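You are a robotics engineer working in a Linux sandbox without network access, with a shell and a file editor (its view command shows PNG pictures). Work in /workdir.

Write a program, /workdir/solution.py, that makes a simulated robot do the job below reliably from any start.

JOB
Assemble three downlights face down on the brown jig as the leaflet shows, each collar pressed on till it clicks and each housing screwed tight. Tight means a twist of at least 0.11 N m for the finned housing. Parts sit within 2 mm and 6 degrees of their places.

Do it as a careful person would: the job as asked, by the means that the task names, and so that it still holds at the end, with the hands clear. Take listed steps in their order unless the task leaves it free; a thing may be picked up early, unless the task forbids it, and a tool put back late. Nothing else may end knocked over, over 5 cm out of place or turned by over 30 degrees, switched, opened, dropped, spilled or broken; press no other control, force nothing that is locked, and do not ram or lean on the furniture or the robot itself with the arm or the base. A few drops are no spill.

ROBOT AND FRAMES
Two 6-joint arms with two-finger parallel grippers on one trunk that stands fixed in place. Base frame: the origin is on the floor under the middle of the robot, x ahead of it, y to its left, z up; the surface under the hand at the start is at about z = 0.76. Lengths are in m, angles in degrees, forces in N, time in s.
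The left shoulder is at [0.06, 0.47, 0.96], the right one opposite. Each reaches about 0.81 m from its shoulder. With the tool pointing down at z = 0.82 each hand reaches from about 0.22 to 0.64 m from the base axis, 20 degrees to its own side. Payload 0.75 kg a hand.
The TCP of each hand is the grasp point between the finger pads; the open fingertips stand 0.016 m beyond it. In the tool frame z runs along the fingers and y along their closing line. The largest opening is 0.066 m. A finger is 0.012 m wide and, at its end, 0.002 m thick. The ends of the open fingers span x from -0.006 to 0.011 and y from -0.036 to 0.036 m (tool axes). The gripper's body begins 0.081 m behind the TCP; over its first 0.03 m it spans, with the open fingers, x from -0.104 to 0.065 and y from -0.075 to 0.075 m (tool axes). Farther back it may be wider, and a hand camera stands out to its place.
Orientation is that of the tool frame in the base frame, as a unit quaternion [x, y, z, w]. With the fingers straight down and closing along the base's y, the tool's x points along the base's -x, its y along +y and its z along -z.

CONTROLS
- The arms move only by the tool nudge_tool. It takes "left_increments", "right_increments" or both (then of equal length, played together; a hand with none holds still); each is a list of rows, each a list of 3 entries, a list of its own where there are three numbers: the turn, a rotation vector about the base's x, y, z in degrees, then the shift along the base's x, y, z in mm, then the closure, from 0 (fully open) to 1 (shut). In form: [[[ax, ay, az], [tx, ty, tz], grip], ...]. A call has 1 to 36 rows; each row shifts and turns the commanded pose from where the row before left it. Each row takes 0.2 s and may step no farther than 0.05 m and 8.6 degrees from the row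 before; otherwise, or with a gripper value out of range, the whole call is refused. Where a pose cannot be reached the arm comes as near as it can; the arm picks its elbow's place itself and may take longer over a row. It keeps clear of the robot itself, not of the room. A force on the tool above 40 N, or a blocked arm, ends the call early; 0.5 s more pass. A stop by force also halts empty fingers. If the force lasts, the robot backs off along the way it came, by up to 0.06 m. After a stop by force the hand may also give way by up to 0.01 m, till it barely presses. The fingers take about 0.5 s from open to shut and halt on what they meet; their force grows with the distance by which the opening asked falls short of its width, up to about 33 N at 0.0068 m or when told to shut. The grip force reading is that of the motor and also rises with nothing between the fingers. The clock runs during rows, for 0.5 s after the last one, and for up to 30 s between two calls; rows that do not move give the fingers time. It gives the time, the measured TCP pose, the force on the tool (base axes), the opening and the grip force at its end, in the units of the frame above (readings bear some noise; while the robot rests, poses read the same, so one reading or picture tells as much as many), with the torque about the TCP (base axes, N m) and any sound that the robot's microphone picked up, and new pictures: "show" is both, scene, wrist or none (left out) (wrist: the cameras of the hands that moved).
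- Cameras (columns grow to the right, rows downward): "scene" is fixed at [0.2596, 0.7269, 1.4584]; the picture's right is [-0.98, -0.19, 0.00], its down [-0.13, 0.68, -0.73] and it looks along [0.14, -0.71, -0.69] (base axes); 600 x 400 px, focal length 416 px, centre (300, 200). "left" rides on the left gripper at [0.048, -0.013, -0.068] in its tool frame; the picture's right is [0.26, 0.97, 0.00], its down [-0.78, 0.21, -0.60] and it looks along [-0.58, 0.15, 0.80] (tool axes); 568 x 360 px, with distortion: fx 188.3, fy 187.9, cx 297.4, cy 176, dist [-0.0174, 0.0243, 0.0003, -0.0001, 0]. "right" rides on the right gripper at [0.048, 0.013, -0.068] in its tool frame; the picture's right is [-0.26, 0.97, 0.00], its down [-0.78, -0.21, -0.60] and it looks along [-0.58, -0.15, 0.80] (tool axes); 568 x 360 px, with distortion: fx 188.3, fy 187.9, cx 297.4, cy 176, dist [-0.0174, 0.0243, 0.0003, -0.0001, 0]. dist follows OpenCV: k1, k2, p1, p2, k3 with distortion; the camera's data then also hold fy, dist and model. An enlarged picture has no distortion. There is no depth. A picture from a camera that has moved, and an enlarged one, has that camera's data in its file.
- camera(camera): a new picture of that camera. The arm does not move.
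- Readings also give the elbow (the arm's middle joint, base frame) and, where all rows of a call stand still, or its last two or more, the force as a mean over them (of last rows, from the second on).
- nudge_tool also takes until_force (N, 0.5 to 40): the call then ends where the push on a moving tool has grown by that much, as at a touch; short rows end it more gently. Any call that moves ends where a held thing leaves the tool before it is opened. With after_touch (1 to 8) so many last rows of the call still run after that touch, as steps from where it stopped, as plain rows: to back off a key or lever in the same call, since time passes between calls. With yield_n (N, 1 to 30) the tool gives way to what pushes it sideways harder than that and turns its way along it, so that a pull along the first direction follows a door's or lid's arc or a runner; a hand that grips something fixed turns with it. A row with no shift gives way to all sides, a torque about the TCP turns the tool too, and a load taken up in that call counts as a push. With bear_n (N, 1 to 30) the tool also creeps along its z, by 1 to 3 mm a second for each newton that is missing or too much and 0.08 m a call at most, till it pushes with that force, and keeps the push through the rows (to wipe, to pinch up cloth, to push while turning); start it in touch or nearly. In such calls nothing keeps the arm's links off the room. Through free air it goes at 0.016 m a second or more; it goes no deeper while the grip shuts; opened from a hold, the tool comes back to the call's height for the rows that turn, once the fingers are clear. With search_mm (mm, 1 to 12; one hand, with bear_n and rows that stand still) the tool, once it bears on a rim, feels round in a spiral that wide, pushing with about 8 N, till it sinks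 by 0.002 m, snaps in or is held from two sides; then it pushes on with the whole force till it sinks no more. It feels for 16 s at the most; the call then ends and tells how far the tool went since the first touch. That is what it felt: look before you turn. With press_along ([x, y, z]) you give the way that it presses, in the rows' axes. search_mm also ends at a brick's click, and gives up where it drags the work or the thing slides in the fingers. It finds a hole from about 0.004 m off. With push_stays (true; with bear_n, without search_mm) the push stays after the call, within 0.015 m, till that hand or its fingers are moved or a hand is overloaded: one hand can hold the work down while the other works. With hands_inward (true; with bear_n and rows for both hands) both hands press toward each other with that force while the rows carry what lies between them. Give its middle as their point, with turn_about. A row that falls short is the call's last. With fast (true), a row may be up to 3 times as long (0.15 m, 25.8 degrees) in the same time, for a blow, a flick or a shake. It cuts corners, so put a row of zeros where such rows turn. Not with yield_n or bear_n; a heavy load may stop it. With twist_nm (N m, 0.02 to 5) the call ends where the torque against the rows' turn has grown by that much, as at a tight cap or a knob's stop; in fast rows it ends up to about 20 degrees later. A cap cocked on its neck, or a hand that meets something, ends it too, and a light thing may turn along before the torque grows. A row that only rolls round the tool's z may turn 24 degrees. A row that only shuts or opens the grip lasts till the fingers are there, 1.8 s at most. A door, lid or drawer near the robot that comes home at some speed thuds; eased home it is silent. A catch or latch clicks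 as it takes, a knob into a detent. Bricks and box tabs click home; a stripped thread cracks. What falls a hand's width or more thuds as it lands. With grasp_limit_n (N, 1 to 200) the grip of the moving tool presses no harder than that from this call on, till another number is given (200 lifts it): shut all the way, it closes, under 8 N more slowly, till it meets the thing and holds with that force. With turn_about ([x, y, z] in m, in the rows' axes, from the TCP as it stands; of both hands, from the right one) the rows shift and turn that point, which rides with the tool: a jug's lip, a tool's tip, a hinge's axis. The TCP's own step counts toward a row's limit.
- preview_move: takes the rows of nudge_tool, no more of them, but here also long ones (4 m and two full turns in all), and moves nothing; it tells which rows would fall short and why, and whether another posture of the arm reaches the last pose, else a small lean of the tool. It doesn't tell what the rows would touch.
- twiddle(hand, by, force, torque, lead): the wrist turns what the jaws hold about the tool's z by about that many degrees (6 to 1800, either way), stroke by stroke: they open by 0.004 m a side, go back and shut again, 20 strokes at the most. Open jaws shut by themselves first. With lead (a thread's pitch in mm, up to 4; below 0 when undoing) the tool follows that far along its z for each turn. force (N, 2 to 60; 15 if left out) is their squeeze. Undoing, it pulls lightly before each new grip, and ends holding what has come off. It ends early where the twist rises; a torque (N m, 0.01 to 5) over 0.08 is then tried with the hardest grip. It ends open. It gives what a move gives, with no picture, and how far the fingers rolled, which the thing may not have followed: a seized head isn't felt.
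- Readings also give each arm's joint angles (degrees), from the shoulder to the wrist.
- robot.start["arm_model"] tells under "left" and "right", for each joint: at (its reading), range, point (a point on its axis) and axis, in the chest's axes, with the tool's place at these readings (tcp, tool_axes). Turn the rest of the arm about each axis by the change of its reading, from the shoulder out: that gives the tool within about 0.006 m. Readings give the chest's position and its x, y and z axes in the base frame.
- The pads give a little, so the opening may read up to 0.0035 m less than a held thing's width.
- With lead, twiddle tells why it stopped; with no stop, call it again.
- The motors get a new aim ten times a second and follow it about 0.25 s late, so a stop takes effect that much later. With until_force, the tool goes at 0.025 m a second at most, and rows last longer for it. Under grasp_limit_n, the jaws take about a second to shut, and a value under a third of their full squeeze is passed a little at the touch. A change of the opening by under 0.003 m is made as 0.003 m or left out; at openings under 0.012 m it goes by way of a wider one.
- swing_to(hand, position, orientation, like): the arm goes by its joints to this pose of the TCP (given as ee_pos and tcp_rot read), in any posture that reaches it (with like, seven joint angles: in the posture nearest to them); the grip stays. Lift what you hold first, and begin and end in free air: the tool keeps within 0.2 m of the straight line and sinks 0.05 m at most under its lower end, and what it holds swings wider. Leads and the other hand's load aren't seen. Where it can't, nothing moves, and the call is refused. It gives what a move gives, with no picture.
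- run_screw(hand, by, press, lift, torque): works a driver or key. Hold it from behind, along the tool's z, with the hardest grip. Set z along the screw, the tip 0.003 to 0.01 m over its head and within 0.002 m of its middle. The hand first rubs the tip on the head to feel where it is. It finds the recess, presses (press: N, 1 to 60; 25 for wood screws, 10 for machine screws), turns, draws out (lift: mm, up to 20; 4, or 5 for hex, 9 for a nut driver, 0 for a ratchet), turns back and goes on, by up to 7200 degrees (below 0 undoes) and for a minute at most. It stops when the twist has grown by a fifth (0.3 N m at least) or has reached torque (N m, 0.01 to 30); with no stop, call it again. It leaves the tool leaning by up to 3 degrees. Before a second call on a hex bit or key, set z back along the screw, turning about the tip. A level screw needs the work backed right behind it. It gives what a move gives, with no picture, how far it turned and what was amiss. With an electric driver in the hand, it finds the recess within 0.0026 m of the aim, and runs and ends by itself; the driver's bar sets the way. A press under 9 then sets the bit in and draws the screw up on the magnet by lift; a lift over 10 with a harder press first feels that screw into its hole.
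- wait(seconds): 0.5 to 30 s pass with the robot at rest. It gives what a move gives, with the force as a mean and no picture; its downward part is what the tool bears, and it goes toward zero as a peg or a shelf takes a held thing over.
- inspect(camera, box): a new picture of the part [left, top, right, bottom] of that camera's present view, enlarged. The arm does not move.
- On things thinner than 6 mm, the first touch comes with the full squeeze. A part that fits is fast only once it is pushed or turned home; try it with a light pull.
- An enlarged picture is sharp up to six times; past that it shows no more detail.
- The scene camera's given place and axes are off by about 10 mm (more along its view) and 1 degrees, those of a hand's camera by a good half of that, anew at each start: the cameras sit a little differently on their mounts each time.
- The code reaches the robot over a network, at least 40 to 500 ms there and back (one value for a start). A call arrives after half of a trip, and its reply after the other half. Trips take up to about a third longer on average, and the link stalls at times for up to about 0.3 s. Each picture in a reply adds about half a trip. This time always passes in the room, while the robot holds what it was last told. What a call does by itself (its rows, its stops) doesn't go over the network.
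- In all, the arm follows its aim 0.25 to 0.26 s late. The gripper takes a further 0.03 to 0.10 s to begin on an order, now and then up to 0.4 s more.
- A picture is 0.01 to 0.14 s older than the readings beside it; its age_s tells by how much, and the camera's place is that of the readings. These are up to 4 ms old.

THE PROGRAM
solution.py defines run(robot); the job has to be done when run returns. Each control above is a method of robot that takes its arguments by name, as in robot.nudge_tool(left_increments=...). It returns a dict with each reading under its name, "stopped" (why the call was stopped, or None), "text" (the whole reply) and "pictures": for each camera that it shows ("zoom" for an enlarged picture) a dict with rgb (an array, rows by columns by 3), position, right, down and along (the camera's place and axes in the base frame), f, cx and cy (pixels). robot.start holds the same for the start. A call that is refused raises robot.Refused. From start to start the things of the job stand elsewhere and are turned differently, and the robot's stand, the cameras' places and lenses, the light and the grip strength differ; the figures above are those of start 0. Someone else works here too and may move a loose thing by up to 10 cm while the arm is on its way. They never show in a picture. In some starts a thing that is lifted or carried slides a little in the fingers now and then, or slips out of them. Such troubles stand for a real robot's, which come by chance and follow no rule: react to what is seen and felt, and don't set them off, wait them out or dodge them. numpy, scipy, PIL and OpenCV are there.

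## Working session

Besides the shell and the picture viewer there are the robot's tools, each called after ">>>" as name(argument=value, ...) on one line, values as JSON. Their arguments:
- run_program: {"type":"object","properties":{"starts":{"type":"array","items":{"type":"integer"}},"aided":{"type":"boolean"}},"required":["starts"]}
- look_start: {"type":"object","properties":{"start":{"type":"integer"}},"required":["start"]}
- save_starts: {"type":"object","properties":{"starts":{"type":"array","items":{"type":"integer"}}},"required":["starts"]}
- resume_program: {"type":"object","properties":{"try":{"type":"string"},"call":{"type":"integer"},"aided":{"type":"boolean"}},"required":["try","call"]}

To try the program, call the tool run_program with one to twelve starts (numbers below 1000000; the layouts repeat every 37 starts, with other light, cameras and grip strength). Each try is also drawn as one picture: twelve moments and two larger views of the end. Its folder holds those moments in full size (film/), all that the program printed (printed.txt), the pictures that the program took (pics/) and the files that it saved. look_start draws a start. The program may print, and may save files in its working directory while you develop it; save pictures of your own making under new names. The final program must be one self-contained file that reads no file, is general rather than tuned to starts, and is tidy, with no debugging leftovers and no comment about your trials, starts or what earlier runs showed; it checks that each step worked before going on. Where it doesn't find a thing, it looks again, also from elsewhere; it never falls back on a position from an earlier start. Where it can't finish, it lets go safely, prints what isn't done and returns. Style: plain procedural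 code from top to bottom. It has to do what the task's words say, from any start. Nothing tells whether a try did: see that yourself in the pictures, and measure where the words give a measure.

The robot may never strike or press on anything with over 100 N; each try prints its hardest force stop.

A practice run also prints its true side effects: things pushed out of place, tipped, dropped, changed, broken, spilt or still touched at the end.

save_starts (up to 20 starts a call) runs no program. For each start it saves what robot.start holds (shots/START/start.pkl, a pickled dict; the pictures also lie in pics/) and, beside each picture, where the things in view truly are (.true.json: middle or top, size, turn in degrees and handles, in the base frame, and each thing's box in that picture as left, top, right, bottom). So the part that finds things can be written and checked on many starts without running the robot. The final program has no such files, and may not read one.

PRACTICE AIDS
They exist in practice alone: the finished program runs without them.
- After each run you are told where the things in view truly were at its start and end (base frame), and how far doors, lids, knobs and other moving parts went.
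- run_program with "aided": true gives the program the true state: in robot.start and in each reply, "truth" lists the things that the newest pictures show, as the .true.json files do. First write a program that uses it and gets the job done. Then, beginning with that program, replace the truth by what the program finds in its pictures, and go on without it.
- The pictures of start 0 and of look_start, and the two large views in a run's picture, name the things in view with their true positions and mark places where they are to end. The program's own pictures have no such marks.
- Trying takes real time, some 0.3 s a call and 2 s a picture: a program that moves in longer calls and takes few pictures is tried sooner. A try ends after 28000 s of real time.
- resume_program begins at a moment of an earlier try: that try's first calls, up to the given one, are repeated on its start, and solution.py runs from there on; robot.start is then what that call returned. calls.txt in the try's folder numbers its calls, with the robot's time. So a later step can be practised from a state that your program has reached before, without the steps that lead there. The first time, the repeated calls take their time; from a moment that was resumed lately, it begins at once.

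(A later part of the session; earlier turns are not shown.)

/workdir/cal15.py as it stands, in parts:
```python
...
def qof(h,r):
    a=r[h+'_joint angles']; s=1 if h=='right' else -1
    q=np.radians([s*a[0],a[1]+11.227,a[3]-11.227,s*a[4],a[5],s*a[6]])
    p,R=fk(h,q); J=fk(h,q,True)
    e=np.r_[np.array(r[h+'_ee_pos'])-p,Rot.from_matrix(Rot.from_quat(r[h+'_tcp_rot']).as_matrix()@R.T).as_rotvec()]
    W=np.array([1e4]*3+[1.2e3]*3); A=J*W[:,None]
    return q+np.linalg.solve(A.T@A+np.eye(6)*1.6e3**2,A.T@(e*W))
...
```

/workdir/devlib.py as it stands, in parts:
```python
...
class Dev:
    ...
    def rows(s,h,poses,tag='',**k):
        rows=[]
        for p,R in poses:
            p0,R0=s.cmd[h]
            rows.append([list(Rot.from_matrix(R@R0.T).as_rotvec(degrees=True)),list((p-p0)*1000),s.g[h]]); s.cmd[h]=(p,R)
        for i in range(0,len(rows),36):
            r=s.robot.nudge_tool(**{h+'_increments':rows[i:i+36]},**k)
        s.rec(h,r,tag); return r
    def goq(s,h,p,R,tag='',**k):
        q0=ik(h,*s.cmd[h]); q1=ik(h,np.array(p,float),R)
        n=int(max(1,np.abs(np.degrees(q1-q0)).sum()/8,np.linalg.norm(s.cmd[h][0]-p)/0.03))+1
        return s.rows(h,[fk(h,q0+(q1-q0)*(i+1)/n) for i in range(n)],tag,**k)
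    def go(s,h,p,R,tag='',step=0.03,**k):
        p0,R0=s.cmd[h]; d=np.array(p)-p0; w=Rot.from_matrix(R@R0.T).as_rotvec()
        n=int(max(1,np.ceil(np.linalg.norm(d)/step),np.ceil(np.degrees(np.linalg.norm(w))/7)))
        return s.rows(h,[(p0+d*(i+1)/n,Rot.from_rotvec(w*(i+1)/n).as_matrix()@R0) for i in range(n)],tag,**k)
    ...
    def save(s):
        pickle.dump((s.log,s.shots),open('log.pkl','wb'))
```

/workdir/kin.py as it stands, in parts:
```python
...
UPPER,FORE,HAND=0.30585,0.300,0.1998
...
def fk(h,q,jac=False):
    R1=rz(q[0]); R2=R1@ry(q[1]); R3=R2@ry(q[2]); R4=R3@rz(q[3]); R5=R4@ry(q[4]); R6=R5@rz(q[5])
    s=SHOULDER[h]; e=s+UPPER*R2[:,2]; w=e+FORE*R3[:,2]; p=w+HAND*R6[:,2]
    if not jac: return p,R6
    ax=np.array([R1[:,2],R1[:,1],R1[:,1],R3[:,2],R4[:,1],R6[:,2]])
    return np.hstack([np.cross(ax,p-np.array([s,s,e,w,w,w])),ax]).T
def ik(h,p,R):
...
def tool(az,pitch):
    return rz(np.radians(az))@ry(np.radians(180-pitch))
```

```bash
cd /workdir; cat > t8.py <<'E'
exec(open('kin.py').read()); exec(open('cal15.py').read())
import pickle
np.set_printoptions(precision=2,suppress=True,linewidth=200)
log,_=pickle.load(open('runs/009_start15/log.pkl','rb'))
pq=None
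for i,(tag,h,(p,R),r) in enumerate(log):
    if h!='right':continue
    qc=ik(h,p,R); q=qof(h,r)
    if pq is not None and tag[0]=='s': print(tag.ljust(8),'dq',np.degrees(q-pq),'e',np.degrees(qc-q),r[h+'_contact_force'])
    pq=q
print(log[-1][3]['text'])
E
python3 t8.py
```

```text
s1_1+1   dq [ 0.98  0.84 -0.81  1.02 -1.06  1.31] e [ 0.41  0.45 -0.65 -1.11 -0.74  0.68] [-6.0, -5.9, -0.3]
s1_1+1   dq [ 0.91  0.7  -0.31  1.02 -1.61  0.72] e [ 0.5   0.75 -1.34 -1.13 -0.12  0.95] [-8.0, -6.8, 0.3]
s1_1+1   dq [ 1.1   1.23 -1.45  0.77 -1.02  1.16] e [ 0.41  0.52 -0.89 -0.9  -0.1   0.79] [-2.4, -2.5, 0.5]
s1_1+1   dq [ 0.97  0.95 -0.68  1.19 -0.69  0.71] e [ 0.44  0.56 -1.21 -1.09 -0.41  1.07] [-8.7, -8.0, 0.3]
s1_1+1   dq [ 1.16  0.76 -0.33  0.83 -1.59  1.2 ] e [ 0.28  0.8  -1.87 -0.91  0.18  0.87] [-8.0, -7.7, 0.2]
s1_1+1   dq [ 0.95  1.26 -1.59  0.9  -0.51  1.28] e [ 0.33  0.55 -1.29 -0.81 -0.31  0.59] [-8.2, -8.6, 0.9]
s1_1+1   dq [ 1.01  1.19 -1.28  1.19 -0.86  0.63] e [ 0.32  0.36 -1.01 -1.   -0.45  0.96] [-6.9, -8.6, 0.2]
s1_1+1   dq [ 1.07  0.99 -1.18  1.   -1.18  1.39] e [ 0.25  0.37 -0.83 -1.   -0.27  0.57] [-1.5, -0.1, 1.7]
s1_1-1   dq [-0.72 -1.25  1.33 -1.02  0.8  -0.92] e [ 0.23 -1.36 -0.53 -1.27  0.36  0.69] [9.9, 11.4, -3.4]
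s1_1-1   dq [-1.18 -0.98  0.87 -1.    1.28 -1.12] e [ 0.41 -1.38 -0.4  -1.28  0.08  0.81] [11.1, 11.3, -1.5]
s1_1-1   dq [-0.88 -1.12  1.04 -0.96  0.8  -0.64] e [ 0.29 -1.26 -0.43 -1.31  0.27  0.45] [10.6, 9.0, -2.1]
s1_1-1   dq [-1.05 -0.84  0.86 -0.92  0.9  -1.32] e [ 0.34 -1.42 -0.29 -1.39  0.38  0.76] [9.0, 8.7, -1.7]
s1_1-1   dq [-0.84 -0.72  0.42 -0.99  1.64 -0.72] e [ 0.18 -1.71  0.29 -1.4  -0.27  0.49] [8.2, 8.0, -2.9]
s1_1-1   dq [-1.11 -1.59  1.88 -1.18  0.35 -1.22] e [ 0.29 -1.11 -0.59 -1.22  0.38  0.71] [11.1, 8.8, -2.4]
s1_1-1   dq [-0.94 -0.49  0.1  -0.78  1.5  -0.89] e [ 0.23 -1.62  0.31 -1.44 -0.11  0.6 ] [8.4, 7.5, -2.0]
s1_1-1   dq [-0.94 -0.98  0.85 -1.2   1.24 -0.69] e [ 0.17 -1.64  0.46 -1.24 -0.35  0.29] [10.8, 9.2, -1.7]
s1_5+1   dq [ 0.73  1.07 -1.19  1.26 -0.69  1.08] e [ 0.58  0.27 -0.5  -1.1  -0.92  0.91] [-8.0, -8.5, -0.6]
s1_5+1   dq [ 1.12  0.89 -0.8   0.82 -1.4   1.11] e [ 0.46  0.38 -0.71 -0.92 -0.52  0.79] [-5.6, -5.4, 0.7]
s1_5+1   dq [ 0.91  0.93 -0.79  1.05 -0.99  0.88] e [ 0.55  0.45 -0.92 -0.98 -0.53  0.91] [-8.3, -8.4, -0.3]
s1_5+1   dq [ 1.09  1.18 -1.36  0.96 -0.94  1.23] e [ 0.47  0.27 -0.56 -0.94 -0.59  0.68] [-2.5, -4.1, 0.4]
s1_5+1   dq [ 1.04  0.78 -0.56  0.84 -1.16  1.06] e [ 0.42  0.48 -1.   -0.78 -0.43  0.62] [-7.5, -8.1, 1.0]
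s1_5+1   dq [ 1.04  1.01 -1.1   0.91 -1.13  1.01] e [ 0.39  0.47 -0.9  -0.68 -0.3   0.61] [-9.2, -9.4, -0.8]
s1_5+1   dq [ 0.96  0.78 -0.57  1.2  -1.24  0.83] e [ 0.43  0.69 -1.33 -0.89 -0.06  0.78] [-5.9, -6.6, 1.9]
s1_5+1   dq [ 1.07  1.2  -1.15  0.91 -0.95  1.09] e [ 0.36  0.49 -1.18 -0.8  -0.11  0.7 ] [-8.3, -10.9, 0.3]
s1_5-1   dq [-0.84 -1.11  1.2  -0.8   1.24 -1.09] e [ 0.16 -1.66 -0.03 -1.41 -0.25  0.59] [10.0, 11.0, -2.5]
s1_5-1   dq [-0.96 -1.22  1.28 -1.21  0.77 -0.91] e [ 0.12 -1.44 -0.31 -1.2  -0.02  0.5 ] [10.6, 12.2, -1.9]
s1_5-1   dq [-1.07 -1.04  1.09 -0.89  0.95 -1.  ] e [ 0.19 -1.4  -0.4  -1.31  0.04  0.5 ] [11.2, 11.7, -0.7]
s1_5-1   dq [-1.06 -1.06  0.99 -1.04  0.84 -1.09] e [ 0.25 -1.33 -0.39 -1.28  0.2   0.59] [10.8, 10.2, -1.9]
s1_5-1   dq [-0.93 -0.88  0.71 -0.88  1.33 -0.9 ] e [ 0.18 -1.45 -0.11 -1.4  -0.14  0.49] [5.8, 6.3, -3.0]
s1_5-1   dq [-1.05 -1.04  1.11 -1.18  0.7  -1.1 ] e [ 0.23 -1.41 -0.22 -1.23  0.16  0.59] [10.8, 10.8, -1.8]
s1_5-1   dq [-0.85 -1.16  1.19 -1.14  0.98 -0.91] e [ 0.08 -1.25 -0.41 -1.08  0.18  0.5 ] [9.8, 9.6, -2.6]
s1_5-1   dq [-1.27 -0.94  0.91 -0.62  1.11 -1.42] e [ 0.34 -1.31 -0.32 -1.46  0.08  0.92] [4.8, 3.9, -2.3]
s.3_1+1  dq [ 0.01  0.57 -0.65  0.2  -0.53  0.47] e [ 0.49 -0.03 -0.08 -0.9  -0.81  0.6 ] [-0.7, -0.3, 1.9]
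s.3_1+1  dq [ 0.32  0.08  0.11  0.31 -0.79  0.31] e [ 0.47  0.19 -0.49 -0.91 -0.32  0.59] [-8.4, -9.7, -0.9]
s.3_1+1  dq [ 0.31  0.17 -0.29  0.39  0.11  0.3 ] e [ 0.46  0.32 -0.5  -1.   -0.72  0.59] [-5.7, -5.4, 0.2]
s.3_1+1  dq [ 0.32  0.15 -0.19  0.18 -0.49  0.29] e [ 0.44  0.47 -0.61 -0.88 -0.54  0.6 ] [-5.3, -5.7, 0.4]
s.3_1+1  dq [ 0.33  0.28 -0.09  0.12 -0.57  0.28] e [ 0.41  0.5  -0.82 -0.7  -0.27  0.62] [-3.4, -3.5, 0.0]
s.3_1+1  dq [ 0.19  0.58 -0.68  0.41 -0.03  0.13] e [ 0.52  0.22 -0.44 -0.81 -0.53  0.79] [-8.4, -9.6, -0.5]
s.3_1+1  dq [ 0.33  0.37 -0.32  0.42 -0.4   0.2 ] e [ 0.5   0.15 -0.42 -0.93 -0.43  0.89] [1.9, 1.2, 2.6]
s.3_1+1  dq [ 0.21 -0.03  0.1   0.29 -0.3   0.21] e [ 0.58  0.48 -0.82 -0.92 -0.44  0.98] [-5.5, -6.2, 1.1]
s.3_1-1  dq [ 0.02 -0.56  0.64 -0.64  0.34 -0.09] e [ 0.1  -1.41 -0.32 -1.2  -0.04  0.48] [10.3, 11.0, -2.5]
s.3_1-1  dq [-0.4  -0.26  0.28 -0.18  0.38 -0.3 ] e [ 0.2  -1.45 -0.3  -1.32 -0.12  0.48] [11.2, 11.7, -2.1]
s.3_1-1  dq [-0.15 -0.48  0.71 -0.43 -0.   -0.19] e [ 0.05 -1.27 -0.72 -1.2   0.18  0.38] [11.3, 12.1, -1.0]
s.3_1-1  dq [-0.47 -0.35  0.36 -0.2   0.4  -0.44] e [ 0.21 -1.22 -0.78 -1.29  0.08  0.51] [3.6, 4.8, -2.1]
s.3_1-1  dq [-0.22 -0.22  0.1  -0.21  0.11 -0.29] e [ 0.13 -1.3  -0.58 -1.39  0.27  0.5 ] [9.8, 11.1, -1.7]
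s.3_1-1  dq [-0.26 -0.19  0.2  -0.5   0.8  -0.21] e [ 0.1  -1.41 -0.48 -1.18 -0.23  0.41] [3.8, 3.6, -4.2]
s.3_1-1  dq [-0.3  -0.34  0.04 -0.19 -0.01 -0.25] e [ 0.1  -1.37 -0.22 -1.29  0.09  0.36] [10.5, 9.8, -1.3]
s.3_1-1  dq [-0.32 -0.24  0.1  -0.51  0.42 -0.23] e [ 0.12 -1.43 -0.01 -1.08 -0.04  0.29] [10.9, 10.3, -3.0]
s.1_1+1  dq [-0.01  0.01  0.02  0.22 -0.38  0.01] e [ 0.38  0.64 -1.04 -0.83 -0.35  0.7 ] [-4.6, -5.5, 0.2]
s.1_1+1  dq [ 0.03  0.22 -0.25 -0.01 -0.04  0.01] e [ 0.45  0.52 -0.89 -0.72 -0.42  0.78] [-8.3, -8.5, 0.2]
s.1_1+1  dq [ 0.05  0.12 -0.09  0.1  -0.09  0.11] e [ 0.49  0.5  -0.9  -0.72 -0.43  0.78] [-4.4, -5.8, -0.1]
s.1_1+1  dq [ 0.12  0.01 -0.    0.17 -0.31  0.19] e [ 0.47  0.59 -0.99 -0.78 -0.22  0.69] [-4.7, -5.6, 1.6]
s.1_1+1  dq [ 0.    0.06 -0.05  0.43  0.02 -0.02] e [ 0.57  0.63 -1.05 -1.12 -0.35  0.81] [-8.6, -8.7, 0.4]
s.1_1+1  dq [ 0.1   0.36 -0.55  0.01 -0.04  0.14] e [ 0.57  0.36 -0.59 -1.03 -0.4   0.77] [-9.4, -9.2, -1.3]
s.1_1+1  dq [ 0.24  0.15 -0.16 -0.04  0.01  0.17] e [ 0.43  0.31 -0.54 -0.89 -0.52  0.71] [-8.9, -9.5, -0.7]
s.1_1+1  dq [ 0.05  0.11 -0.15  0.41  0.03  0.09] e [ 0.49  0.31 -0.49 -1.2  -0.64  0.71] [-4.9, -5.4, 0.1]
s.1_1-1  dq [-0.02 -0.15  0.25 -0.11  0.22 -0.1 ] e [ 0.42 -1.54 -0.04 -1.4  -0.05  0.67] [10.0, 9.6, -2.2]
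s.1_1-1  dq [ 0.05 -0.05  0.03 -0.18  0.35 -0.02] e [ 0.27 -1.59  0.03 -1.32 -0.3   0.58] [5.9, 6.9, -3.5]
s.1_1-1  dq [-0.07 -0.03  0.03 -0.04  0.03 -0.  ] e [ 0.24 -1.66  0.09 -1.38 -0.24  0.49] [9.6, 10.4, -3.5]
s.1_1-1  dq [ 0.   -0.34  0.46 -0.25  0.08 -0.09] e [ 0.14 -1.42 -0.27 -1.23 -0.21  0.48] [11.6, 12.0, -1.0]
s.1_1-1  dq [-0.07 -0.02  0.01 -0.21 -0.02 -0.07] e [ 0.11 -1.51 -0.18 -1.12 -0.1   0.45] [7.0, 7.1, -2.4]
s.1_1-1  dq [-0.17 -0.23  0.16  0.    0.03 -0.13] e [ 0.18 -1.37 -0.24 -1.22 -0.03  0.47] [10.7, 9.6, -1.8]
s.1_1-1  dq [-0.08 -0.05  0.07 -0.12  0.51 -0.12] e [ 0.16 -1.42 -0.21 -1.21 -0.44  0.49] [1.1, 1.6, -3.4]
s.1_1-1  dq [-0.19 -0.   -0.07 -0.01  0.04 -0.2 ] e [ 0.25 -1.52 -0.04 -1.3  -0.38  0.59] [10.2, 9.7, -1.7]
clock: 305.1
left_ee_pos: [0.2969, 0.4006, 1.0018]
left_tcp_rot: [0.002, 1.0, -0.004, 0.001]
left_contact_force: [0.0, 0.3, -0.6]
left_ft_torque: [0.0, 0.0, 0.0]
left_width: 0.066
left_gripper_force: 0.1
left_joint angles: [16.0, -20.2, 0.0, 121.8, 0.3, 78.2, 15.8]
left_elbow: [0.0139, 0.4831, 1.2619]
right_ee_pos: [0.4694, -0.0506, 0.8822]
right_tcp_rot: [-0.376, 0.921, 0.046, 0.087]
right_contact_force: [-8.5, -8.0, 0.1]
right_ft_torque: [-0.22, 0.09, -0.03]
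right_width: 0.066
right_gripper_force: 0.0
right_joint angles: [45.4, 44.4, 0.0, 56.1, 1.0, 68.3, 0.7]
right_elbow: [0.2371, -0.29, 1.133]
right joints allow a turn about the tool's z of: [170.0, -170.0]
chest position: [0.0, 0.0001, 0.9599]
chest axes: [[1.0, 0.0, 0.0], [0.0, 1.0, 0.0], [0.0, 0.0, 1.0]]
```

```bash
cd /workdir; cat > t8.py <<'E'
exec(open('kin.py').read()); exec(open('cal15.py').read())
import pickle
np.set_printoptions(precision=2,suppress=True,linewidth=200)
log,_=pickle.load(open('runs/009_start15/log.pkl','rb'))
pq=None
for i,(tag,h,(p,R),r) in enumerate(log):
    if h!='right':continue
    qc=ik(h,p,R); q=qof(h,r); pr,Rr=fk(h,q)
    if pq is not None and tag[0]=='s': print(tag.ljust(8),'cmd',p*1000,'e',(pr-p)*1000,Rot.from_matrix(Rr@R.T).as_rotvec(degrees=True),'wrist',((pr-HAND*Rr[:,2])-(p-HAND*R[:,2]))*1000,round(r['clock']-pq,2))
    pq=r['clock']
E
python3 t8.py; head -c 1500 runs/009_start15/calls.txt
```

```text
s1_1+1   cmd [491.67 -85.61 889.59] e [-3.28 -3.63  0.25] [0.08 1.37 0.04] wrist [ 1.45 -3.93  0.88] 0.8
s1_1+1   cmd [487.3  -71.28 885.71] e [-2.9  -4.68 -0.26] [0.19 1.18 0.23] wrist [ 1.24 -5.43  0.24] 0.8
s1_1+1   cmd [482.53 -57.06 881.89] e [-1.62 -3.34  0.05] [0.19 0.85 0.21] wrist [ 1.39 -4.1   0.38] 0.8
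s1_1+1   cmd [477.37 -42.98 878.13] e [-3.36 -4.81 -1.5 ] [-0.14  1.33  0.43] wrist [ 1.43 -4.53 -0.8 ] 0.8
s1_1+1   cmd [471.83 -29.04 874.44] e [-4.31 -4.5  -2.46] [-0.14  1.1   0.4 ] wrist [-0.31 -4.21 -1.86] 0.7
s1_1+1   cmd [465.9  -15.27 870.81] e [-3.16 -4.77 -2.09] [-0.31  1.18  0.11] wrist [ 0.91 -3.79 -1.33] 0.8
s1_1+1   cmd [459.61  -1.67 867.25] e [-3.22 -3.97 -2.46] [-0.28  1.24  0.46] wrist [ 1.33 -3.24 -1.69] 0.9
s1_1+1   cmd [452.95  11.73 863.75] e [-2.73 -2.49 -1.08] [0.02 1.07 0.14] wrist [ 0.98 -2.64 -0.64] 0.9
s1_1-1   cmd [465.9  -15.27 870.81] e [ -3.4   -1.41 -17.09] [-0.37  1.81  0.18] wrist [  2.87  -0.24 -16.04] 0.8
s1_1-1   cmd [471.83 -29.04 874.44] e [ -2.37  -2.79 -16.66] [-0.47  1.94  0.14] wrist [  4.3   -1.26 -15.51] 0.9
s1_1-1   cmd [477.37 -42.98 878.13] e [ -2.9   -1.22 -15.39] [-0.16  1.85 -0.1 ] wrist [  3.35  -0.61 -14.46] 0.7
s1_1-1   cmd [482.53 -57.06 881.89] e [ -2.24  -0.76 -16.09] [-0.06  1.81  0.15] wrist [  4.03  -0.62 -15.23] 0.8
s1_1-1   cmd [487.3  -71.28 885.71] e [ -3.46   0.57 -15.95] [-0.22  2.12  0.05] wrist [  3.84   1.31 -14.9 ] 0.7
s1_1-1   cmd [491.67 -85.61 889.59] e [ -2.87  -1.09 -14.5 ] [-0.1   1.73  0.2 ] wrist [  3.14  -0.84 -13.66] 0.8
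s1_1-1   cmd [ 495.63 -100.06  893.54] e [ -2.56   1.06 -14.74] [0.04 1.98 0.1 ] wrist [  4.28   0.89 -13.83] 0.8
s1_1-1   cmd [ 499.19 -114.59  897.55] e [ -2.53   1.   -14.05] [-0.11  1.95 -0.13] wrist [  4.19   1.43 -13.15] 0.7
s1_5+1   cmd [491.67 -85.61 889.59] e [-2.26 -5.09 -0.78] [-0.09  1.51  0.09] wrist [ 2.95 -4.81 -0.04] 1.6
s1_5+1   cmd [487.3  -71.28 885.71] e [-2.05 -4.23 -0.6 ] [-0.03  1.16  0.15] wrist [ 1.97 -4.2  -0.03] 1.7
s1_5+1   cmd [482.53 -57.06 881.89] e [-1.96 -5.4  -1.07] [-0.13  1.27  0.17] wrist [ 2.45 -5.03 -0.41] 1.5
s1_5+1   cmd [477.37 -42.98 878.13] e [-1.52 -4.13 -0.91] [-0.07  1.17  0.04] wrist [ 2.49 -3.91 -0.32] 1.6
s1_5+1   cmd [471.83 -29.04 874.44] e [-2.04 -4.93 -1.15] [-0.24  1.09  0.05] wrist [ 1.71 -4.15 -0.48] 1.5
s1_5+1   cmd [465.9  -15.27 870.81] e [-1.36 -4.29 -0.58] [-0.16  0.87  0.1 ] wrist [ 1.64 -3.79 -0.06] 1.6
s1_5+1   cmd [459.61  -1.67 867.25] e [-1.75 -4.65 -0.57] [-0.04  0.93  0.17] wrist [ 1.53 -4.59 -0.12] 1.6
s1_5+1   cmd [452.95  11.73 863.75] e [-1.83 -4.27 -1.85] [-0.18  0.94  0.18] wrist [ 1.47 -3.74 -1.29] 1.5
s1_5-1   cmd [465.9  -15.27 870.81] e [ -4.57  -0.85 -17.7 ] [-0.55  2.21  0.16] wrist [  3.02   0.96 -16.37] 1.6
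s1_5-1   cmd [471.83 -29.04 874.44] e [ -4.42  -0.93 -16.82] [-0.53  1.98  0.14] wrist [  2.4    0.8  -15.61] 1.5
s1_5-1   cmd [477.37 -42.98 878.13] e [ -4.27  -1.13 -16.78] [-0.41  2.08  0.05] wrist [  2.86   0.25 -15.63] 1.6
s1_5-1   cmd [482.53 -57.06 881.89] e [ -3.26  -1.03 -15.86] [-0.25  1.89  0.09] wrist [  3.27  -0.21 -14.88] 1.6
s1_5-1   cmd [487.3  -71.28 885.71] e [ -4.11  -0.08 -15.5 ] [-0.23  2.12  0.04] wrist [  3.21   0.69 -14.45] 1.6
s1_5-1   cmd [491.67 -85.61 889.59] e [ -2.92  -0.32 -15.5 ] [-0.18  1.85  0.13] wrist [  3.49   0.22 -14.59] 1.5
s1_5-1   cmd [ 495.63 -100.06  893.54] e [ -4.01   0.24 -14.82] [-0.25  1.79  0.23] wrist [  2.2    0.98 -13.94] 1.6
s1_5-1   cmd [ 499.19 -114.59  897.55] e [ -3.16  -0.73 -14.95] [-0.03  2.09  0.3 ] wrist [  4.1   -0.77 -14.  ] 1.7
s.3_1+1  cmd [482.03 -55.64 881.51] e [-0.78 -3.71 -1.31] [-0.09  1.19 -0.05] wrist [ 3.28 -3.37 -0.69] 0.7
s.3_1+1  cmd [480.51 -51.41 880.38] e [-0.71 -3.42 -1.09] [ 0.12  0.98 -0.05] wrist [ 2.62 -3.82 -0.67] 0.8
s.3_1+1  cmd [478.96 -47.19 879.25] e [-1.82 -4.02 -0.03] [-0.02  1.24 -0.05] wrist [ 2.4  -3.94  0.56] 0.8
s.3_1+1  cmd [477.37 -42.98 878.13] e [-1.39 -3.9   0.97] [0.05 0.99 0.  ] wrist [ 2.   -4.06  1.41] 0.7
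s.3_1+1  cmd [475.75 -38.78 877.02] e [-1.13 -4.06  0.15] [-0.03  0.8   0.08] wrist [ 1.65 -4.01  0.55] 0.8
s.3_1+1  cmd [474.09 -34.6  875.91] e [-0.28 -4.37 -0.66] [-0.09  0.96  0.12] wrist [ 3.07 -4.12 -0.15] 0.7
s.3_1+1  cmd [472.4  -30.43 874.8 ] e [-0.48 -3.67 -1.19] [0.01 0.99 0.22] wrist [ 3.01 -3.81 -0.73] 0.8
s.3_1+1  cmd [470.67 -26.27 873.71] e [-0.61 -5.2  -0.11] [-0.07  1.01  0.23] wrist [ 2.96 -5.07  0.41] 0.7
s.3_1-1  cmd [477.91 -44.38 878.5 ] e [ -4.63  -0.67 -16.51] [-0.49  2.01  0.15] wrist [  2.32   0.95 -15.34] 0.7
s.3_1-1  cmd [479.48 -48.59 879.62] e [ -4.39  -1.24 -16.81] [-0.47  2.18  0.03] wrist [  3.07   0.35 -15.6 ] 0.9
s.3_1-1  cmd [481.02 -52.82 880.75] e [ -5.59  -0.74 -17.12] [-0.49  2.06  0.1 ] wrist [  1.52   0.89 -15.95] 0.7
s.3_1-1  cmd [482.53 -57.06 881.89] e [ -4.99  -2.07 -17.  ] [-0.5   2.2   0.05] wrist [  2.57  -0.36 -15.78] 0.8
s.3_1-1  cmd [484.   -61.31 883.03] e [ -4.75  -0.2  -16.46] [-0.2   2.04  0.1 ] wrist [  2.29   0.45 -15.44] 0.8
s.3_1-1  cmd [485.44 -65.57 884.17] e [ -5.59  -1.37 -17.3 ] [-0.68  2.28  0.09] wrist [  2.3    0.93 -16.  ] 0.7
s.3_1-1  cmd [486.84 -69.85 885.32] e [ -4.12   0.51 -15.18] [-0.16  1.92  0.02] wrist [  2.49   1.05 -14.23] 0.8
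s.3_1-1  cmd [488.2  -74.13 886.48] e [ -3.2    0.15 -14.68] [-0.28  1.78 -0.04] wrist [  2.91   1.12 -13.76] 0.7
s.1_1+1  cmd [478.96 -47.19 879.25] e [-2.53 -4.21  0.36] [-0.05  1.    0.17] wrist [ 0.98 -4.13  0.86] 0.8
s.1_1+1  cmd [478.43 -45.78 878.88] e [-1.55 -4.8  -0.06] [-0.16  0.93  0.2 ] wrist [ 1.74 -4.35  0.48] 0.8
s.1_1+1  cmd [477.91 -44.38 878.5 ] e [-1.27 -5.22 -0.33] [-0.19  0.96  0.15] wrist [ 2.1  -4.63  0.24] 0.7
s.1_1+1  cmd [477.37 -42.98 878.13] e [-1.24 -4.64  0.16] [0.01 0.88 0.06] wrist [ 1.8  -4.69  0.58] 0.8
s.1_1+1  cmd [476.83 -41.58 877.76] e [-1.69 -5.    0.17] [0.12 1.19 0.03] wrist [ 2.38 -5.43  0.67] 0.8
s.1_1+1  cmd [476.29 -40.18 877.39] e [-0.47 -4.25  0.04] [0.15 1.04 0.01] wrist [ 3.08 -4.79  0.44] 0.8
s.1_1+1  cmd [475.75 -38.78 877.02] e [-1.35 -3.68 -0.25] [-0.01  1.03  0.12] wrist [ 2.22 -3.7   0.24] 0.8
s.1_1+1  cmd [475.2  -37.38 876.65] e [-1.81 -3.52 -0.09] [0.14 1.3  0.02] wrist [ 2.64 -4.02  0.44] 0.7
s.1_1-1  cmd [481.02 -52.82 880.75] e [ -2.06  -1.74 -16.15] [-0.26  2.04 -0.02] wrist [  4.9   -0.85 -15.1 ] 0.8
s.1_1-1  cmd [481.53 -54.23 881.13] e [ -3.4   -1.29 -16.43] [-0.46  2.16  0.06] wrist [  4.04   0.26 -15.24] 0.7
s.1_1-1  cmd [482.03 -55.64 881.51] e [ -3.5   -0.59 -16.7 ] [-0.36  2.18 -0.01] wrist [  3.95   0.63 -15.55] 0.8
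s.1_1-1  cmd [482.53 -57.06 881.89] e [ -4.71  -0.99 -16.3 ] [-0.53  2.15  0.11] wrist [  2.7    0.78 -15.09] 0.8
s.1_1-1  cmd [483.03 -58.47 882.27] e [ -4.2   -0.55 -16.56] [-0.52  1.99  0.13] wrist [  2.67   1.17 -15.42] 0.7
s.1_1-1  cmd [483.52 -59.89 882.65] e [ -3.77  -0.71 -15.51] [-0.35  1.96  0.06] wrist [  2.97   0.45 -14.46] 0.8
s.1_1-1  cmd [484.   -61.31 883.03] e [ -4.87  -1.51 -16.04] [-0.65  2.25  0.1 ] wrist [  2.91   0.69 -14.75] 0.7
s.1_1-1  cmd [484.48 -62.73 883.41] e [ -3.85  -1.4  -16.04] [-0.51  2.21  0.09] wrist [  3.78   0.3  -14.83] 0.8
1 4.6 s nudge_tool
2 8.3 s nudge_tool
3 9.9 s nudge_tool
4 10.8 s nudge_tool
5 11.6 s nudge_tool
6 12.4 s nudge_tool
7 13.2 s nudge_tool
8 14.0 s nudge_tool
9 14.7 s nudge_tool
10 15.5 s nudge_tool
11 16.4 s nudge_tool
12 17.3 s nudge_tool
13 18.3 s nudge_tool
14 19.2 s nudge_tool
15 20.0 s nudge_tool
16 20.9 s nudge_tool
17 21.6 s nudge_tool
18 22.4 s nudge_tool
19 23.1 s nudge_tool
20 23.9 s nudge_tool
21 24.7 s nudge_tool
22 25.4 s nudge_tool
23 26.4 s nudge_tool
24 27.3 s nudge_tool
25 28.9 s nudge_tool
26 30.6 s nudge_tool
27 32.1 s nudge_tool
28 33.7 s nudge_tool
29 35.2 s nudge_tool
30 36.8 s nudge_tool
31 38.4 s nudge_tool
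32 39.9 s nudge_tool
33 40.9 s nudge_tool
34 41.8 s nudge_tool
35 43.4 s nudge_tool
36 44.9 s nudge_tool
37 46.5 s nudge_tool
38 48.1 s nudge_tool
39 49.7 s nudge_tool
40 51.2 s nudge_tool
41 52.8 s nudge_tool
42 54.5 s nudge_tool
43 55.5 s nudge_tool
44 56.5 s nudge_tool
45 57.2 s nudge_tool
46 58.0 s nudge_tool
47 58.8 s nudge_tool
48 59.5 s nudge_tool
49 60.3 s nudge_tool
50 61.0 s nudge_tool
51 61.8 s nudge_tool
52 62.5 s nudge_tool
53 63.5 s nudge_tool
54 64.5 s nudge_tool
55 65.2 s nudge_tool
56 66.1 s nudge_tool
57 66.8 s nudge_tool
58 67.6 s nudge_tool
59 68.4 s nudge_tool
60 69.1 s nudge_tool
61 69.9 s nudge_tool
62 70.6 s nudge_tool
63 71.7 s nudge_tool
64 72.6 s nudge_tool
65 73.4 s nudge_tool
66 74.2 s nudge_tool
67 74.9 s nudge_tool
68 75.7 s nudge_tool
69 76.5 s nudge_tool
70 77.3 s nudge_tool
71 78.1 s nudge_tool
72 78.8 s nudge_tool
```

```bash
cd /workdir; cat kin.py devlib.py cal15.py > solution.py; cat >> solution.py <<'E'
def run(robot):
    np.set_printoptions(suppress=True,linewidth=200,precision=2)
    D=Dev(robot); h='right'
    D.goq('left',[0.3,0.4,1.0],tool(0,0))
    P,R=np.array([0.46,-0.08,0.96]),tool(45,12)
    def series(tag,step,n,calls=14,**k):
        D.goq(h,P+[0,0,0.03],R,'pre'); D.go(h,P,R,'pre',step=0.005)
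        for i in range(calls):
            p=D.cmd[h][0]
            r=D.rows(h,[(p+np.array(step)/1000*(j+1)/n,R) for j in range(n)],tag,**k)
        print(tag,r['text'][:300].replace('\n',' | '))
    series('zero',[0,0,0],1)
    series('tiny',[0,0,-0.01],1)
    series('z2_1',[0,0,-2],1)
    series('z2_8',[0,0,-2],8)
    series('z6_2',[0,0,-6],2)
    series('z2_uf',[0,0,-2],2,until_force=30)
    series('z2_y',[0,0,-2],2,yield_n=30)
    series('z2_tw',[0,0,-2],2,twist_nm=3)
    series('bear',[0,0,0],1,calls=1,bear_n=3,press_along=[0,0,-1])
    D.save()
E
cat > t8.py <<'E'
exec(open('kin.py').read()); exec(open('cal15.py').read())
import pickle,sys
np.set_printoptions(precision=2,suppress=True,linewidth=200)
log,_=pickle.load(open(sys.argv[1]+'/log.pkl','rb'))
pq=0
for i,(tag,h,(p,R),r) in enumerate(log):
    if h!='right':continue
    qc=ik(h,p,R); q=qof(h,r); pr,Rr=fk(h,q)
    if tag!='pre': print(tag.ljust(8),'z',round(p[2]*1000,1),'e',(pr-p)*1000,Rot.from_matrix(Rr@R.T).as_rotvec(degrees=True),'eq',np.degrees(qc-q),r[h+'_contact_force'],round(r['clock']-pq,2))
    pq=r['clock']
E
```

```text
(no output)
```

>>> run_program(starts=[15])

```text
start 15: the program ran to its end; ended at 152 s after 132 calls; force stops 0; side effects: none; picture: runs/011_start15/film.png
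truly, at the start (base frame, m): trim ring middle [0.289, 0.279, 0.766], turned 74.0 degrees; small bowl middle [0.296, 0.081, 0.773], turned 134.0 degrees; led module middle [0.552, -0.006, 0.765], turned 39.0 degrees; trim ring middle [0.412, 0.255, 0.766], turned -102.0 degrees; small bowl middle [0.425, 0.366, 0.773], turned -161.0 degrees; spot lens middle [0.382, 0.054, 0.765], turned -64.0 degrees; led module middle [0.367, -0.06, 0.765], turned 172.0 degrees; trim ring middle [0.563, 0.266, 0.766], turned -89.0 degrees; small bowl middle [0.573, 0.383, 0.773], turned -26.0 degrees; spot lens middle [0.327, -0.159, 0.765], turned -34.0 degrees; led module middle [0.43, -0.274, 0.765], turned -158.0 degrees; small collar middle [0.549, -0.166, 0.771], turned -20.0 degrees; finned housing middle [0.289, -0.4, 0.791], turned 50.0 degrees; small collar middle [0.595, -0.317, 0.771], turned 66.0 degrees; finned housing middle [0.388, -0.356, 0.791], turned -172.0 degrees; small collar middle [0.499, -0.25, 0.771], turned -84.0 degrees
truly, at the end (base frame, m): trim ring middle [0.289, 0.279, 0.766], turned 74.0 degrees; small bowl middle [0.296, 0.081, 0.773], turned 134.0 degrees; led module middle [0.552, -0.006, 0.765], turned 39.0 degrees; trim ring middle [0.412, 0.255, 0.766], turned -102.0 degrees; small bowl middle [0.425, 0.366, 0.773], turned -161.0 degrees; spot lens middle [0.382, 0.054, 0.765], turned -64.0 degrees; led module middle [0.367, -0.06, 0.765], turned 172.0 degrees; trim ring middle [0.563, 0.266, 0.766], turned -89.0 degrees; small bowl middle [0.573, 0.383, 0.773], turned -26.0 degrees; spot lens middle [0.327, -0.159, 0.765], turned -34.0 degrees; led module middle [0.43, -0.274, 0.765], turned -158.0 degrees; small collar middle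 [0.549, -0.166, 0.771], turned -20.0 degrees; small collar middle [0.595, -0.317, 0.771], turned 66.0 degrees; finned housing middle [0.388, -0.356, 0.791], turned -172.0 degrees; small collar middle [0.499, -0.25, 0.771], turned -84.0 degrees; finned housing middle [0.636, -0.139, 0.791], turned -79.0 degrees
1, 1.0, -0.003, -0.003] | left_contact_force: [1.1, -1.3, -0.4] | left_mean force: [1.7, -0.42, -0.26] | left_ft_torque: [0.04, 0.02, -0.01] | left_width: 0.066 | left_gripper_force: 0.0 | left_joint angles: [15.9, -19.9, 0.0, 121.7, 0.5, 78.3
z2_1 clock: 47.5 | left_ee_pos: [0.2971, 0.4005, 1.0012] | left_tcp_rot: [0.001, 1.0, -0.004, -0.002] | left_contact_force: [0.4, -0.7, -0.7] | left_ft_torque: [0.01, -0.05, -0.01] | left_width: 0.066 | left_gripper_force: 0.1 | left_joint angles: [15.9, -19.9, 0.0, 121.8, 0.5, 78.3, 15.7] | left_elbow: [0.0151, 0.4828,
z2_8 clock: 80.9 | left_ee_pos: [0.2971, 0.4005, 1.0015] | left_tcp_rot: [0.001, 1.0, -0.004, -0.001] | left_contact_force: [0.5, 0.2, -0.4] | left_ft_torque: [0.05, -0.02, 0.01] | left_width: 0.066 | left_gripper_force: 0.1 | left_joint angles: [15.9, -20.0, 0.0, 121.8, 0.6, 78.3, 15.7] | left_elbow: [0.0151, 0.4828, 1
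z6_2 clock: 97.5 | left_ee_pos: [0.297, 0.4005, 1.0016] | left_tcp_rot: [0.001, 1.0, -0.004, -0.001] | left_contact_force: [0.3, 0.0, -0.4] | left_ft_torque: [0.02, 0.02, 0.0] | left_width: 0.066 | left_gripper_force: 0.0 | left_joint angles: [15.9, -20.1, 0.0, 121.8, 0.6, 78.3, 15.7] | left_elbow: [0.0151, 0.4828, 1.26
z2_uf clock: 114.4 | left_ee_pos: [0.297, 0.4005, 1.0017] | left_tcp_rot: [0.001, 1.0, -0.005, -0.001] | left_contact_force: [0.2, -0.2, 0.1] | left_ft_torque: [-0.04, 0.04, 0.01] | left_width: 0.066 | left_gripper_force: 0.1 | left_joint angles: [15.9, -20.1, 0.0, 121.8, 0.6, 78.3, 15.7] | left_elbow: [0.0151, 0.4828, 1
z2_y clock: 131.1 | left_ee_pos: [0.297, 0.4005, 1.0017] | left_tcp_rot: [0.001, 1.0, -0.005, -0.001] | left_contact_force: [-0.1, 0.3, -0.5] | left_ft_torque: [0.02, -0.02, 0.02] | left_width: 0.066 | left_gripper_force: 0.2 | left_joint angles: [15.9, -20.1, 0.0, 121.8, 0.6, 78.3, 15.7] | left_elbow: [0.0151, 0.4828, 
z2_tw clock: 147.7 | left_ee_pos: [0.297, 0.4005, 1.0017] | left_tcp_rot: [0.001, 1.0, -0.005, -0.001] | left_contact_force: [0.8, 0.5, -0.8] | left_ft_torque: [0.01, 0.01, -0.08] | left_width: 0.066 | left_gripper_force: 0.1 | left_joint angles: [15.9, -20.1, 0.0, 121.8, 0.6, 78.3, 15.7] | left_elbow: [0.0151, 0.4828, 1
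bear clock: 151.5 | left_ee_pos: [0.297, 0.4005, 1.0017] | left_tcp_rot: [0.001, 1.0, -0.005, -0.001] | left_contact_force: [1.7, -0.8, -0.3] | left_ft_torque: [-0.03, 0.03, -0.01] | left_width: 0.066 | left_gripper_force: 0.0 | left_joint angles: [15.9, -20.1, 0.0, 121.8, 0.6, 78.3, 15.7] | left_elbow: [0.0151, 0.4828,
```

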